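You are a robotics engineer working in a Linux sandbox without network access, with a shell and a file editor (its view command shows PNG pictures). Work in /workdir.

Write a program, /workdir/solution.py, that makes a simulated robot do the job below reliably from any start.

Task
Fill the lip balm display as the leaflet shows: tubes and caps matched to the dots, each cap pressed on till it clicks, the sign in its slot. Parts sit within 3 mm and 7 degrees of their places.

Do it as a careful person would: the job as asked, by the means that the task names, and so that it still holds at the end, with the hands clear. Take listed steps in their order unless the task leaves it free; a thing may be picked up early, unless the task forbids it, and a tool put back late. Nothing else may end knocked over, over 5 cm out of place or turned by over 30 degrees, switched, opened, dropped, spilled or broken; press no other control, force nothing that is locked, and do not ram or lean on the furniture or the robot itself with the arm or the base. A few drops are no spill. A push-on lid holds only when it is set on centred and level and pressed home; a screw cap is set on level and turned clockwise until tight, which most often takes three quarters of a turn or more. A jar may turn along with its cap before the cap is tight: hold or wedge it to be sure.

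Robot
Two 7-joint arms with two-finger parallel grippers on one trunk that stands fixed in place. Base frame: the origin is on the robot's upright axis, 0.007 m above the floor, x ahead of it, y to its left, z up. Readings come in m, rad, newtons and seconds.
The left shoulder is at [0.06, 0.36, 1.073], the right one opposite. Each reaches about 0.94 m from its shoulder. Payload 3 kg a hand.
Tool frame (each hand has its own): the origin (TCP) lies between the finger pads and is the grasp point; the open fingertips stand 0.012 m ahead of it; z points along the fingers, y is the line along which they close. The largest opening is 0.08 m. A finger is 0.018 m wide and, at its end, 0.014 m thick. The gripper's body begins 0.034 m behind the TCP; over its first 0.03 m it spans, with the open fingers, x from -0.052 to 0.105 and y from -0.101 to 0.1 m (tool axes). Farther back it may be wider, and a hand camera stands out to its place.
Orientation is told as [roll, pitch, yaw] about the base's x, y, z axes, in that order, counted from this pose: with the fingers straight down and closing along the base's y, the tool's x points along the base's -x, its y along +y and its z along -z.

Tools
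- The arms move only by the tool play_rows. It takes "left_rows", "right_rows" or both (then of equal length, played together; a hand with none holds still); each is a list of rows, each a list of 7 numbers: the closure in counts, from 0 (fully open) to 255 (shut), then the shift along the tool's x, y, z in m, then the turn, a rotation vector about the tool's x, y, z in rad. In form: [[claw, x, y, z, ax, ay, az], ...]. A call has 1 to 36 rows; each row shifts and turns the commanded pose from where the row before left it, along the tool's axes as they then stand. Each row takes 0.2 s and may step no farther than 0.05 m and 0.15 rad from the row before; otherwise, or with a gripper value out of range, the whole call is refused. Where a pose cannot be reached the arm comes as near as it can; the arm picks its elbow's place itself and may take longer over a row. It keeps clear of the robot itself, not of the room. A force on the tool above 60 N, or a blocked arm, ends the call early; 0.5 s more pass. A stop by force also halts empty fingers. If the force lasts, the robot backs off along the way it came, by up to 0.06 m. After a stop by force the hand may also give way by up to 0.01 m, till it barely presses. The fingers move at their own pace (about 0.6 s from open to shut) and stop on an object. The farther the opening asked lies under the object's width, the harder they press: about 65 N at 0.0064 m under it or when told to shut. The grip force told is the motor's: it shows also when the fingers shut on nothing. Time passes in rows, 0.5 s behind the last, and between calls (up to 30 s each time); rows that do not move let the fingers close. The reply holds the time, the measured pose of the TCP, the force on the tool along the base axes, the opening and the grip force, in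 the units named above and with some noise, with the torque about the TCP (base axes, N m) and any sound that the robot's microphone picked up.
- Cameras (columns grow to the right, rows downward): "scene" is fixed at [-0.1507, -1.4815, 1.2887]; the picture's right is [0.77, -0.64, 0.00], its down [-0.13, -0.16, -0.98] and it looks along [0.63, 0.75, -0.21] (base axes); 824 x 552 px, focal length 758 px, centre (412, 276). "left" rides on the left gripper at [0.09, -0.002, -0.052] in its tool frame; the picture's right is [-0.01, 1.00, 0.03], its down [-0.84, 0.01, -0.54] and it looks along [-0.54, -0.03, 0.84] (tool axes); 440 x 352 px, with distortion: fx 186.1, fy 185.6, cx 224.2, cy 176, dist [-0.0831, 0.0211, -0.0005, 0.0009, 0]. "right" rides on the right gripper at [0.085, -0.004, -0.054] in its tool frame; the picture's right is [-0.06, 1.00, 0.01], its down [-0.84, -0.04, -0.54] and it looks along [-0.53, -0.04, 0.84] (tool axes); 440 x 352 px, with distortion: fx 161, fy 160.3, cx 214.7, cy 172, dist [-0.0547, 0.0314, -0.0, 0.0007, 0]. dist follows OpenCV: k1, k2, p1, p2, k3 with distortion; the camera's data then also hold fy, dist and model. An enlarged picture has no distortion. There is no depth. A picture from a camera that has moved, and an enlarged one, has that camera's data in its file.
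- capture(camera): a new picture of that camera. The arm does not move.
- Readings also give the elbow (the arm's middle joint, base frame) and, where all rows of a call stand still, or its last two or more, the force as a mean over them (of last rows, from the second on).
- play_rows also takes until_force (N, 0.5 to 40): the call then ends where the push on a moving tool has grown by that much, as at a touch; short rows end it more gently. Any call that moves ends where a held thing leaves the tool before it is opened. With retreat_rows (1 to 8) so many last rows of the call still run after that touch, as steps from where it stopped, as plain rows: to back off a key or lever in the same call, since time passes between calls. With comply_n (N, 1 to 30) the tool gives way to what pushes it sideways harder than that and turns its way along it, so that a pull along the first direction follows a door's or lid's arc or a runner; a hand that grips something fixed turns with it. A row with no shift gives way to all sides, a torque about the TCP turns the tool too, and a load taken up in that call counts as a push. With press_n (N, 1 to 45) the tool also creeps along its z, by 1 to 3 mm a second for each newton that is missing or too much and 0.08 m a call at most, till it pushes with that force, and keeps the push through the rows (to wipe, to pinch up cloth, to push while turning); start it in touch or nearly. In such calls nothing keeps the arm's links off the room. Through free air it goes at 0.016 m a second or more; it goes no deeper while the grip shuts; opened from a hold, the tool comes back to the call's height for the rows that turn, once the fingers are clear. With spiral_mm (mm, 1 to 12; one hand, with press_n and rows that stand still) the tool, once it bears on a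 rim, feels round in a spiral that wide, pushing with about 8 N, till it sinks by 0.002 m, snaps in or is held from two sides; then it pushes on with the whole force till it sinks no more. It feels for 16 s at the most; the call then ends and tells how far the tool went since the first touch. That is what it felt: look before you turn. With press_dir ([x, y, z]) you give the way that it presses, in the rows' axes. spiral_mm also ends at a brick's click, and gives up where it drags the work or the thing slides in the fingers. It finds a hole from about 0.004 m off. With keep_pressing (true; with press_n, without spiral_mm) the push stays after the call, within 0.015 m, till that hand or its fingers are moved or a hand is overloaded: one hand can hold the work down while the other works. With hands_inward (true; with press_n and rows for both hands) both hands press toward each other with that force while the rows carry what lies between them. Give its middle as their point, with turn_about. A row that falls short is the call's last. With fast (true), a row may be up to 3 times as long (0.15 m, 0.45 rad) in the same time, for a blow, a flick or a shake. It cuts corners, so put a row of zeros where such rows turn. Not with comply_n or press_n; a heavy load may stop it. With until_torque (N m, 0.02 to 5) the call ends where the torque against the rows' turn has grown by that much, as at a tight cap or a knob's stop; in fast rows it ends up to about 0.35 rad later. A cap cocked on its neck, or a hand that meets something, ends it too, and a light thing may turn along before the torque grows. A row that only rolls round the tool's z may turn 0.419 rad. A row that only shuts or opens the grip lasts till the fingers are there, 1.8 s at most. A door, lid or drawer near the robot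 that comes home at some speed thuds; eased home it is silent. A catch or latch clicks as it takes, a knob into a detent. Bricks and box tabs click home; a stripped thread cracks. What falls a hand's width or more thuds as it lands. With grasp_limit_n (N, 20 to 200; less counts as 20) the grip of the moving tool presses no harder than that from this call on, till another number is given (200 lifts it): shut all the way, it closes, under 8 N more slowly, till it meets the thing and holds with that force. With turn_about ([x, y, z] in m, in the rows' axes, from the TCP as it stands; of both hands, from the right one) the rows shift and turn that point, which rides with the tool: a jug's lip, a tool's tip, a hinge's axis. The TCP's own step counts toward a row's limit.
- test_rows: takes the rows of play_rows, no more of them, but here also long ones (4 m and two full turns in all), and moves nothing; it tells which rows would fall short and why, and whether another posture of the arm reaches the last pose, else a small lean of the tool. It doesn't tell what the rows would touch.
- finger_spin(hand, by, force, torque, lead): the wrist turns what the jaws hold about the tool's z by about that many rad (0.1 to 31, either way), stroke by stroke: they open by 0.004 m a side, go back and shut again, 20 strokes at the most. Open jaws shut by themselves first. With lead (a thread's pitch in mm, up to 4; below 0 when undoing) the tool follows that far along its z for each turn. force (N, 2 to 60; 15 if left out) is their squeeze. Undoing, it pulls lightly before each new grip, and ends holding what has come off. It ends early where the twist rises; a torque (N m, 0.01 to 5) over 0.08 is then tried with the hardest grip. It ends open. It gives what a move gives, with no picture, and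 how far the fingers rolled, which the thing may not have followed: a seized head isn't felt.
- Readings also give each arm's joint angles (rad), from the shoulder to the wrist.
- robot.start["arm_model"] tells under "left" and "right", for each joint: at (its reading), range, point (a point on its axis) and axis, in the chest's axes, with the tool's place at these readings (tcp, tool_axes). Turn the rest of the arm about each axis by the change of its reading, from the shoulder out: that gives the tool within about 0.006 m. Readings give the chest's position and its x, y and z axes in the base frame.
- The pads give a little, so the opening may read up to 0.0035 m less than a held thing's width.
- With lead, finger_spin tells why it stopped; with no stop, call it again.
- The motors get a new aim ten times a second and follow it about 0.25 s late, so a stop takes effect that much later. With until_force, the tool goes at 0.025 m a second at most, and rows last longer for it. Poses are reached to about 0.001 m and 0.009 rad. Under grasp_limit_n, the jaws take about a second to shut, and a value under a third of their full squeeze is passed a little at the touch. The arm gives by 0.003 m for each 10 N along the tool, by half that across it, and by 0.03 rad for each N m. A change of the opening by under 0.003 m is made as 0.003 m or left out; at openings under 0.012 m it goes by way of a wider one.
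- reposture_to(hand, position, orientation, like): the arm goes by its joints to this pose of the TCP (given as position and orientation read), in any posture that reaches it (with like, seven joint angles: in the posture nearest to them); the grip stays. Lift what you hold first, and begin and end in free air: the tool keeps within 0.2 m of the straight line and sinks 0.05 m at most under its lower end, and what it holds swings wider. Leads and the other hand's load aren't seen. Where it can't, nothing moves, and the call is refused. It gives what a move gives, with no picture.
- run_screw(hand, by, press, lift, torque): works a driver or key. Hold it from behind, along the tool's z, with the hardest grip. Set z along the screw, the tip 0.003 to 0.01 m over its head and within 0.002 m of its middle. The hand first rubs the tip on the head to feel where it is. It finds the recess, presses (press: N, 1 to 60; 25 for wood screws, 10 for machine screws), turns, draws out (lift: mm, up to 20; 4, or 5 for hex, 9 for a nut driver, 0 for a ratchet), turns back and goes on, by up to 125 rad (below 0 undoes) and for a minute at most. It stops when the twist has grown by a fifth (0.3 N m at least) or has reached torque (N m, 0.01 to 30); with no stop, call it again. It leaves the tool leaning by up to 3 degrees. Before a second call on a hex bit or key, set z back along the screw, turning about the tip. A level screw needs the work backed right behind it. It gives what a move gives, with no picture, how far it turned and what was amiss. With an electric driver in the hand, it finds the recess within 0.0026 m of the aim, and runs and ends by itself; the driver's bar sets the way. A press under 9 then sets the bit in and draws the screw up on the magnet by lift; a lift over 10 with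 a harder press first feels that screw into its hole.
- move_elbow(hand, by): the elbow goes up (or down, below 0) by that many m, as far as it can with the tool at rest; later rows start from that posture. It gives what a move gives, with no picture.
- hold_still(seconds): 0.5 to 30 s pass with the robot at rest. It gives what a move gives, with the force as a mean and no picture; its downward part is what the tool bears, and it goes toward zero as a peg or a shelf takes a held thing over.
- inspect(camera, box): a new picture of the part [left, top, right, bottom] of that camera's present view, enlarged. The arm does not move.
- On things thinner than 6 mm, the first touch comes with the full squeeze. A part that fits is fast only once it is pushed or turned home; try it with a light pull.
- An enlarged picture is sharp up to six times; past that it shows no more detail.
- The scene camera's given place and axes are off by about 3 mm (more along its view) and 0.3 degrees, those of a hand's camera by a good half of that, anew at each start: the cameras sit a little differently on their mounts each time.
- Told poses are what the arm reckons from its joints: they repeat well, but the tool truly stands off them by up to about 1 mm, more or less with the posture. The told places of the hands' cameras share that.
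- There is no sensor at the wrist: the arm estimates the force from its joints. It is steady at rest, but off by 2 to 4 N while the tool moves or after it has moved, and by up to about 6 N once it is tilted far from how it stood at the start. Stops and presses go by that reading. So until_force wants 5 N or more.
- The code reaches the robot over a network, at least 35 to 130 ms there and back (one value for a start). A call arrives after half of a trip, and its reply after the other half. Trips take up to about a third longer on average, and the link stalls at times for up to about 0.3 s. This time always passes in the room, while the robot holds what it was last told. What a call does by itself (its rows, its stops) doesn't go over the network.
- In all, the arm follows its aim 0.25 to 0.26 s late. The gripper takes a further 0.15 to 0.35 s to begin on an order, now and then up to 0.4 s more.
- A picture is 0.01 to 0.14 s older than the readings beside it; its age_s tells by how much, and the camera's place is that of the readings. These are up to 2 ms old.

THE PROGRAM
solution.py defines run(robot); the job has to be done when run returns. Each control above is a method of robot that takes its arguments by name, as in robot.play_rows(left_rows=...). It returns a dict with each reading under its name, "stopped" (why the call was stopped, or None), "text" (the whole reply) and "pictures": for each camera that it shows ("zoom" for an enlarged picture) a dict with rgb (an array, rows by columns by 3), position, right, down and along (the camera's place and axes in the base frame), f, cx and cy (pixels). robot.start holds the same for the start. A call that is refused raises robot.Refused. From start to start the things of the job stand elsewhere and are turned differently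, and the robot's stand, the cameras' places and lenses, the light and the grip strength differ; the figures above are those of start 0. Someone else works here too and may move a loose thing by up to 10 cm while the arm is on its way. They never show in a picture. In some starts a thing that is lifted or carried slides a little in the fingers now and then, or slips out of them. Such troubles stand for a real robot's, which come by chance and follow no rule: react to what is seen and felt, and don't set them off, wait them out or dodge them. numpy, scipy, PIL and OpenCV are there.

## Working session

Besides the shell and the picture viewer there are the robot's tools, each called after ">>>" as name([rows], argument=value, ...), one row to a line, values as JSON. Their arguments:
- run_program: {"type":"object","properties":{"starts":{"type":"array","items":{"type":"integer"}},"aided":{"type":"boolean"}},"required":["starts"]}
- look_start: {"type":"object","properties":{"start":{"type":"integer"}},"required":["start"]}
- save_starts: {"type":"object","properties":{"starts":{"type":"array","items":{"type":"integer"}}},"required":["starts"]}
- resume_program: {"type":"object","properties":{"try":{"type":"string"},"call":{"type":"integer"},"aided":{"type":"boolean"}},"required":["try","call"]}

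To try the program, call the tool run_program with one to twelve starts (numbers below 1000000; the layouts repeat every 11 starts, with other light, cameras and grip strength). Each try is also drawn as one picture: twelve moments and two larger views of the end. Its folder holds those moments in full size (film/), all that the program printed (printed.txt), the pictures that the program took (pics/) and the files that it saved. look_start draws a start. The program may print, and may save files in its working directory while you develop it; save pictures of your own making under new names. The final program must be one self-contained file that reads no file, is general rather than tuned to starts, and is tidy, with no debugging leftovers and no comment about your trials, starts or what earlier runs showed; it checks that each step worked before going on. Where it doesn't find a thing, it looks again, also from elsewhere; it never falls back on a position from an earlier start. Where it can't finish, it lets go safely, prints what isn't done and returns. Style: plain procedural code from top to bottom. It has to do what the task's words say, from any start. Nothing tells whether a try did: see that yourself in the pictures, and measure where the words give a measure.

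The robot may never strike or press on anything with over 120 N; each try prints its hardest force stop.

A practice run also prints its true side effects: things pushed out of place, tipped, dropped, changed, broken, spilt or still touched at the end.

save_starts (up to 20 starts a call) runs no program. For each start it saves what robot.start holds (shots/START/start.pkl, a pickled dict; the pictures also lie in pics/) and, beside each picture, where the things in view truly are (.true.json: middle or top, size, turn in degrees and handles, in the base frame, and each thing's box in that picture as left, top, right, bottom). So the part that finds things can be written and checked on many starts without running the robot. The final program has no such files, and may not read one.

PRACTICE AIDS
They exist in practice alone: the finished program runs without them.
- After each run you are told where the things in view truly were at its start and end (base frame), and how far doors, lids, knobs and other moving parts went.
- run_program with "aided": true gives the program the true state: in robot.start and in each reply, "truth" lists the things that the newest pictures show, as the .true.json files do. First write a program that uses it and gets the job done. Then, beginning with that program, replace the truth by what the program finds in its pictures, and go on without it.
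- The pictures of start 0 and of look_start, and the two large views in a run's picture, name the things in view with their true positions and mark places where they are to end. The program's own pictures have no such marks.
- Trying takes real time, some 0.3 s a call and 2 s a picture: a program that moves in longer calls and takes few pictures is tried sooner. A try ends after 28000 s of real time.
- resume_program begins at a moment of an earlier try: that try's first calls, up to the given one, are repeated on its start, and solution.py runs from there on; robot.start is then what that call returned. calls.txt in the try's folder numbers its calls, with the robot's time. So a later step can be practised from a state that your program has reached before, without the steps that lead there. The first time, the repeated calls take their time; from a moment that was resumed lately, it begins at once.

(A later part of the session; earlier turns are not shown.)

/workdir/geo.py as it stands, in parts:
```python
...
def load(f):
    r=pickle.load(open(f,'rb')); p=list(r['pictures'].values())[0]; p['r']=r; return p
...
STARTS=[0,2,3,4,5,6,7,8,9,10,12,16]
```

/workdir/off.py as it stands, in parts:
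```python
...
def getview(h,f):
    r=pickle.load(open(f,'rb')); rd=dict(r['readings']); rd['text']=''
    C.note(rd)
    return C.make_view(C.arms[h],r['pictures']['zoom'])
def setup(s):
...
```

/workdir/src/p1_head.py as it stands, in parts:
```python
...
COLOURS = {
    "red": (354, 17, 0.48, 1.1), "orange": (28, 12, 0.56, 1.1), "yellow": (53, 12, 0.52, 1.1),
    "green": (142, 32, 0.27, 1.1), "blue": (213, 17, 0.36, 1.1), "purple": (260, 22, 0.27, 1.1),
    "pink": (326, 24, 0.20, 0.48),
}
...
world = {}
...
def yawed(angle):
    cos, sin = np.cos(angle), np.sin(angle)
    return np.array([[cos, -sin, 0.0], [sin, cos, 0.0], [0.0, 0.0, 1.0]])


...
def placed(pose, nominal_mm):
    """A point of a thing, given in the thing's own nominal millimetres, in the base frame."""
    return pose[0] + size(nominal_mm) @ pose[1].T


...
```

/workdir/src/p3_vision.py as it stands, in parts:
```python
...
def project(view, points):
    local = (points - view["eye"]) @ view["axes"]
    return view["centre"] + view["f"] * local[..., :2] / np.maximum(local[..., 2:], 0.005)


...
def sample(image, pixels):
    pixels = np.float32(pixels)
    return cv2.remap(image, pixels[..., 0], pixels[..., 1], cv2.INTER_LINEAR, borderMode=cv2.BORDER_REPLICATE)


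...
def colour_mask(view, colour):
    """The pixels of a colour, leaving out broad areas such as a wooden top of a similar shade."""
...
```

View /workdir/v/a.png

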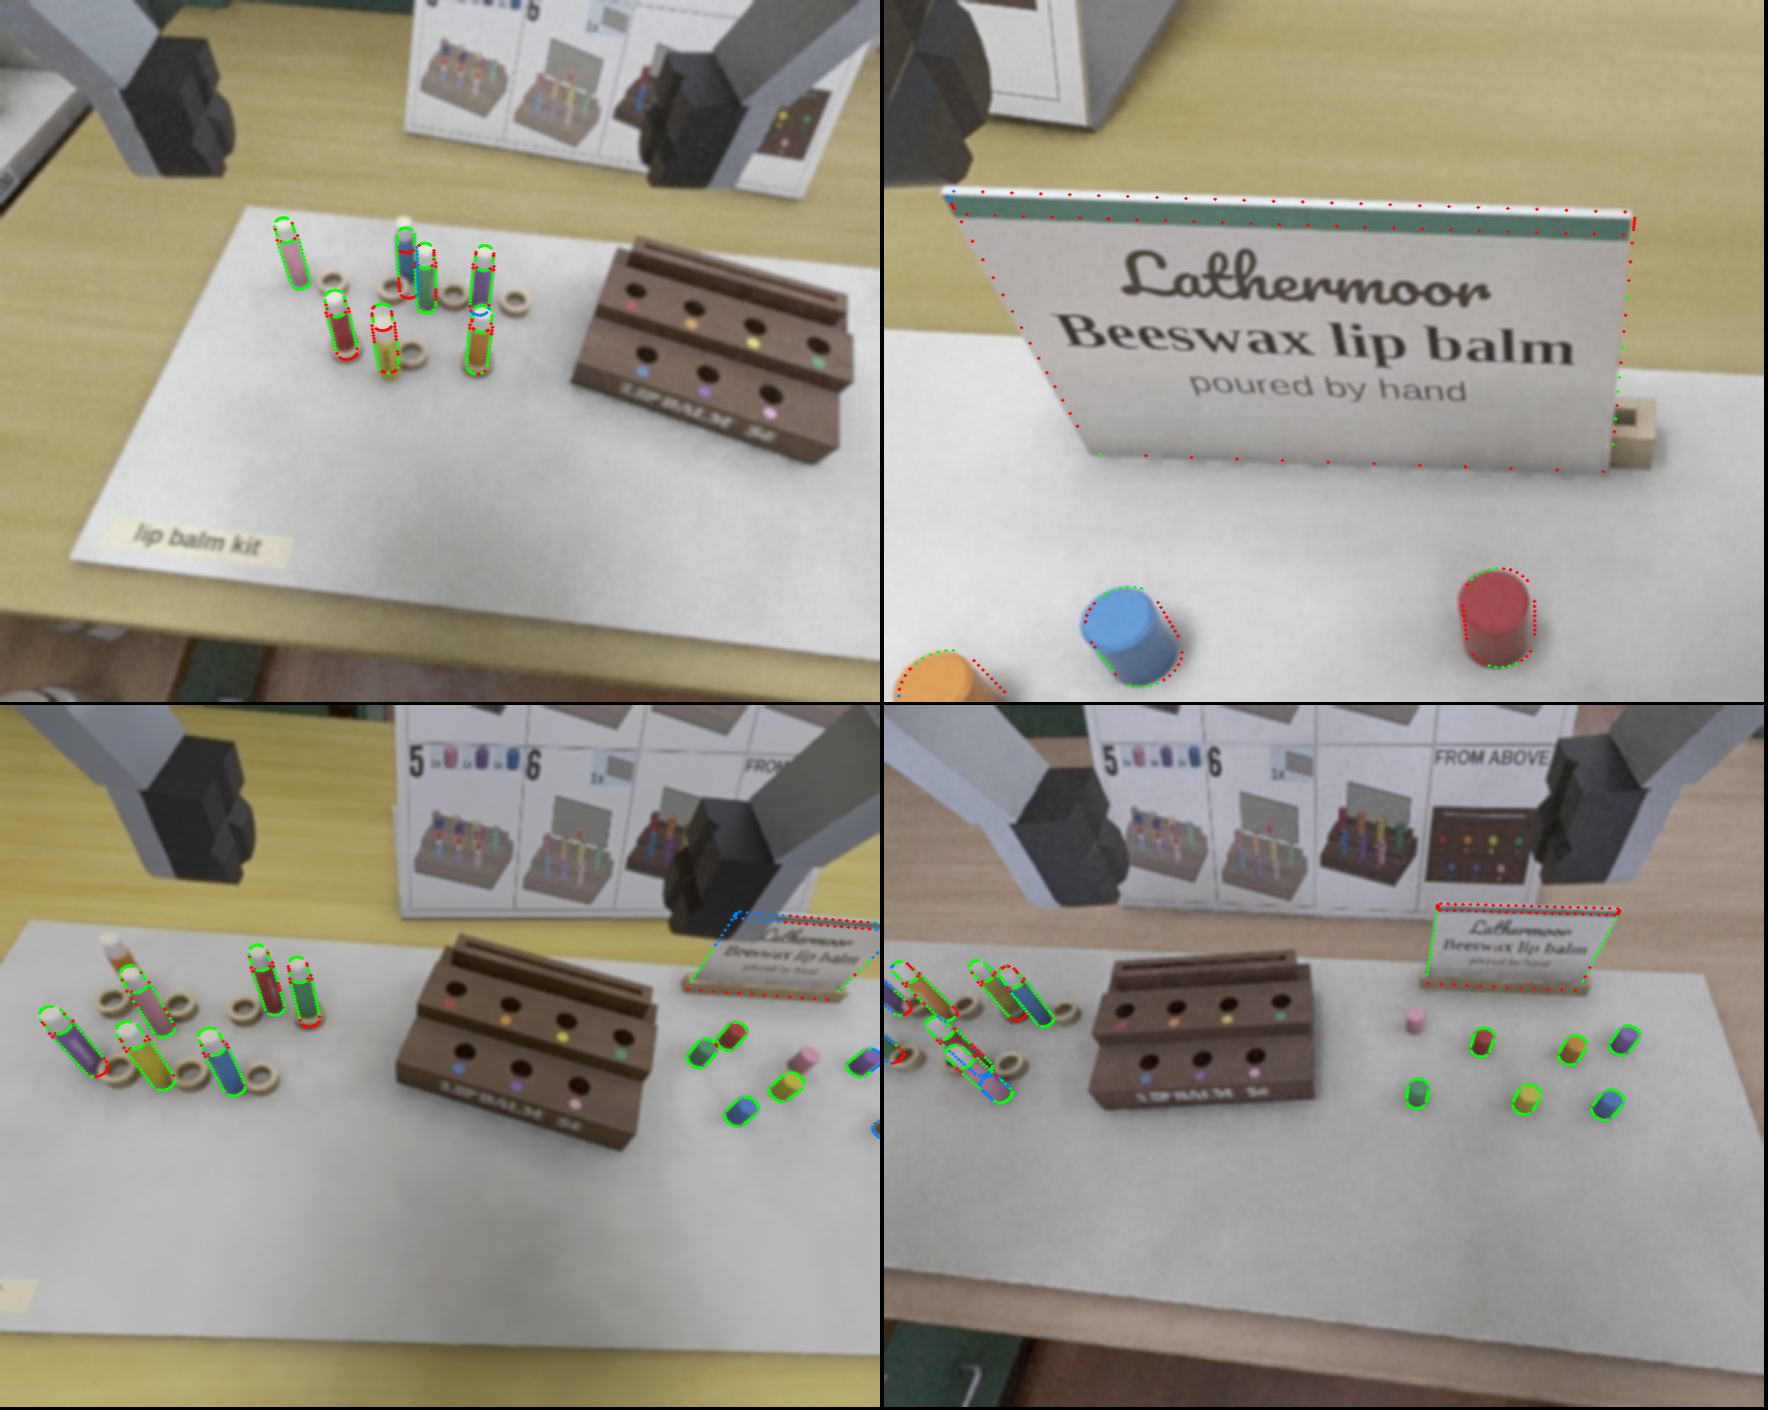

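```bash
cd /workdir && cat > t_col.py <<'EOF'
from off import *
W=pickle.load(open('v/worlds.pkl','rb'))
ims=[]
for s in STARTS:
    d,g=setup(s); C.world.update(W[s][0]); 
    sg=g('sign')[0]; P=(np.r_[sg['centre'][:2],C.world['mat']],C.yawed(np.radians(sg['yaw']-90)))
    out=[]
    for n in ('wide_right','sign'):
        v=getview('right',d+n+'.pkl')
        pts=C.placed(P,np.array([[(-1,y,z) for z in np.linspace(78,92,15)] for y in np.linspace(-50,50,9)]))
        hsv=C.sample(v['hsv'],C.project(v,pts)); hsv[...,1]*=(np.abs(hsv[...,0]-160)<70); i=hsv[...,1].argmax(1); out.append(np.median(hsv[np.arange(9),i],0))
    v=getview('right',d+'wide_right.pkl'); caps={}
    for c in g('cap'):
        px=C.project(v,np.array(c['centre'])); grid_=px+np.dstack(np.meshgrid(np.arange(-3,4),np.arange(-4,5)))
        rgb=C.sample(v['rgb'],grid_).reshape(-1,3); h=cv2.cvtColor(np.median(rgb,0)[None,None].astype(np.float32),cv2.COLOR_RGB2HSV)[0,0]
        col=min(C.HOLES,key=lambda k:abs((h[0]-C.COLOURS[k][0]+180)%360-180))
        caps[col]=(int(h[0]),round(float(h[1]),2),round(float(C.sample(np.float32(C.colour_mask(v,col)),grid_).mean()),1))
    print(s,out,{k:caps.get(k) for k in ('red','orange','yellow','pink','purple','green')})
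EOF
python3 t_col.py
```

```text
0 [array([149.89,   0.2 ,  95.7 ], dtype=float32), array([155.18,   0.32,  89.42], dtype=float32)] {'red': (355, 0.62, 0.9), 'orange': (31, 0.71, 1.0), 'yellow': (54, 0.65, 0.9), 'pink': (330, 0.3, 1.0), 'purple': (261, 0.43, 1.0), 'green': (140, 0.42, 1.0)}
2 [array([151.33,   0.15,  85.28], dtype=float32), array([156.6 ,   0.31,  79.51], dtype=float32)] {'red': (3, 0.59, 0.9), 'orange': (31, 0.65, 0.9), 'yellow': (56, 0.61, 0.9), 'pink': (339, 0.27, 0.7), 'purple': (263, 0.41, 0.9), 'green': (144, 0.39, 0.9)}
3 [array([153.94,   0.24, 107.11], dtype=float32), array([164.34,   0.38, 100.92], dtype=float32)] {'red': (354, 0.67, 0.9), 'orange': (28, 0.71, 0.8), 'yellow': (54, 0.69, 0.8), 'pink': (330, 0.31, 1.0), 'purple': (260, 0.46, 0.9), 'green': (132, 0.45, 0.8)}
4 [array([168.48,   0.16,  80.  ], dtype=float32), array([168.29,   0.32,  77.12], dtype=float32)] {'red': (1, 0.59, 0.9), 'orange': (30, 0.67, 0.9), 'yellow': (54, 0.6, 0.9), 'pink': (336, 0.28, 0.9), 'purple': (261, 0.41, 0.9), 'green': (145, 0.43, 1.0)}
5 [array([172.92,   0.16,  81.23], dtype=float32), array([171.92,   0.36,  67.54], dtype=float32)] {'red': (1, 0.63, 0.9), 'orange': (33, 0.75, 0.9), 'yellow': (58, 0.65, 1.0), 'pink': (333, 0.3, 1.0), 'purple': (259, 0.45, 1.0), 'green': (147, 0.5, 1.0)}
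6 [array([160.35,   0.24,  71.61], dtype=float32), array([163.2 ,   0.37,  59.28], dtype=float32)] {'red': (1, 0.64, 0.9), 'orange': (32, 0.83, 1.0), 'yellow': (56, 0.77, 1.0), 'pink': (334, 0.33, 0.9), 'purple': (260, 0.46, 1.0), 'green': (138, 0.41, 1.0)}
7 [array([159.59,   0.22,  95.69], dtype=float32), array([164.02,   0.31,  86.6 ], dtype=float32)] {'red': (349, 0.68, 1.0), 'orange': (27, 0.72, 0.9), 'yellow': (51, 0.69, 1.0), 'pink': (326, 0.32, 1.0), 'purple': (259, 0.46, 1.0), 'green': (133, 0.45, 1.0)}
8 [array([139.78,   0.17,  93.68], dtype=float32), array([154.49,   0.34,  75.22], dtype=float32)] {'red': (347, 0.63, 0.8), 'orange': (26, 0.7, 0.8), 'yellow': (48, 0.57, 0.7), 'pink': (320, 0.31, 1.0), 'purple': (257, 0.43, 0.8), 'green': (132, 0.4, 0.8)}
9 [array([168.31,   0.12, 103.22], dtype=float32), array([164.68,   0.36,  76.07], dtype=float32)] {'red': (354, 0.61, 0.9), 'orange': (26, 0.59, 0.8), 'yellow': (52, 0.61, 0.9), 'pink': (326, 0.3, 1.0), 'purple': (258, 0.4, 0.9), 'green': (136, 0.39, 0.8)}
10 [array([151.88,   0.15,  88.05], dtype=float32), array([162.64,   0.3 ,  74.7 ], dtype=float32)] {'red': (352, 0.63, 0.9), 'orange': (29, 0.72, 0.9), 'yellow': (52, 0.63, 0.9), 'pink': (328, 0.31, 1.0), 'purple': (260, 0.43, 1.0), 'green': (140, 0.47, 0.9)}
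12 [array([150.86,   0.11,  99.53], dtype=float32), array([163.68,   0.34,  86.25], dtype=float32)] {'red': (354, 0.66, 0.9), 'orange': (26, 0.75, 0.9), 'yellow': (49, 0.65, 0.8), 'pink': (337, 0.35, 1.0), 'purple': (261, 0.48, 0.9), 'green': (135, 0.41, 0.9)}
16 [array([168.24,   0.23,  88.86], dtype=float32), array([164.51,   0.39,  91.15], dtype=float32)] {'red': (357, 0.65, 0.9), 'orange': (32, 0.74, 0.9), 'yellow': (54, 0.68, 1.0), 'pink': (331, 0.3, 1.0), 'purple': (259, 0.45, 1.0), 'green': (144, 0.52, 1.0)}
```

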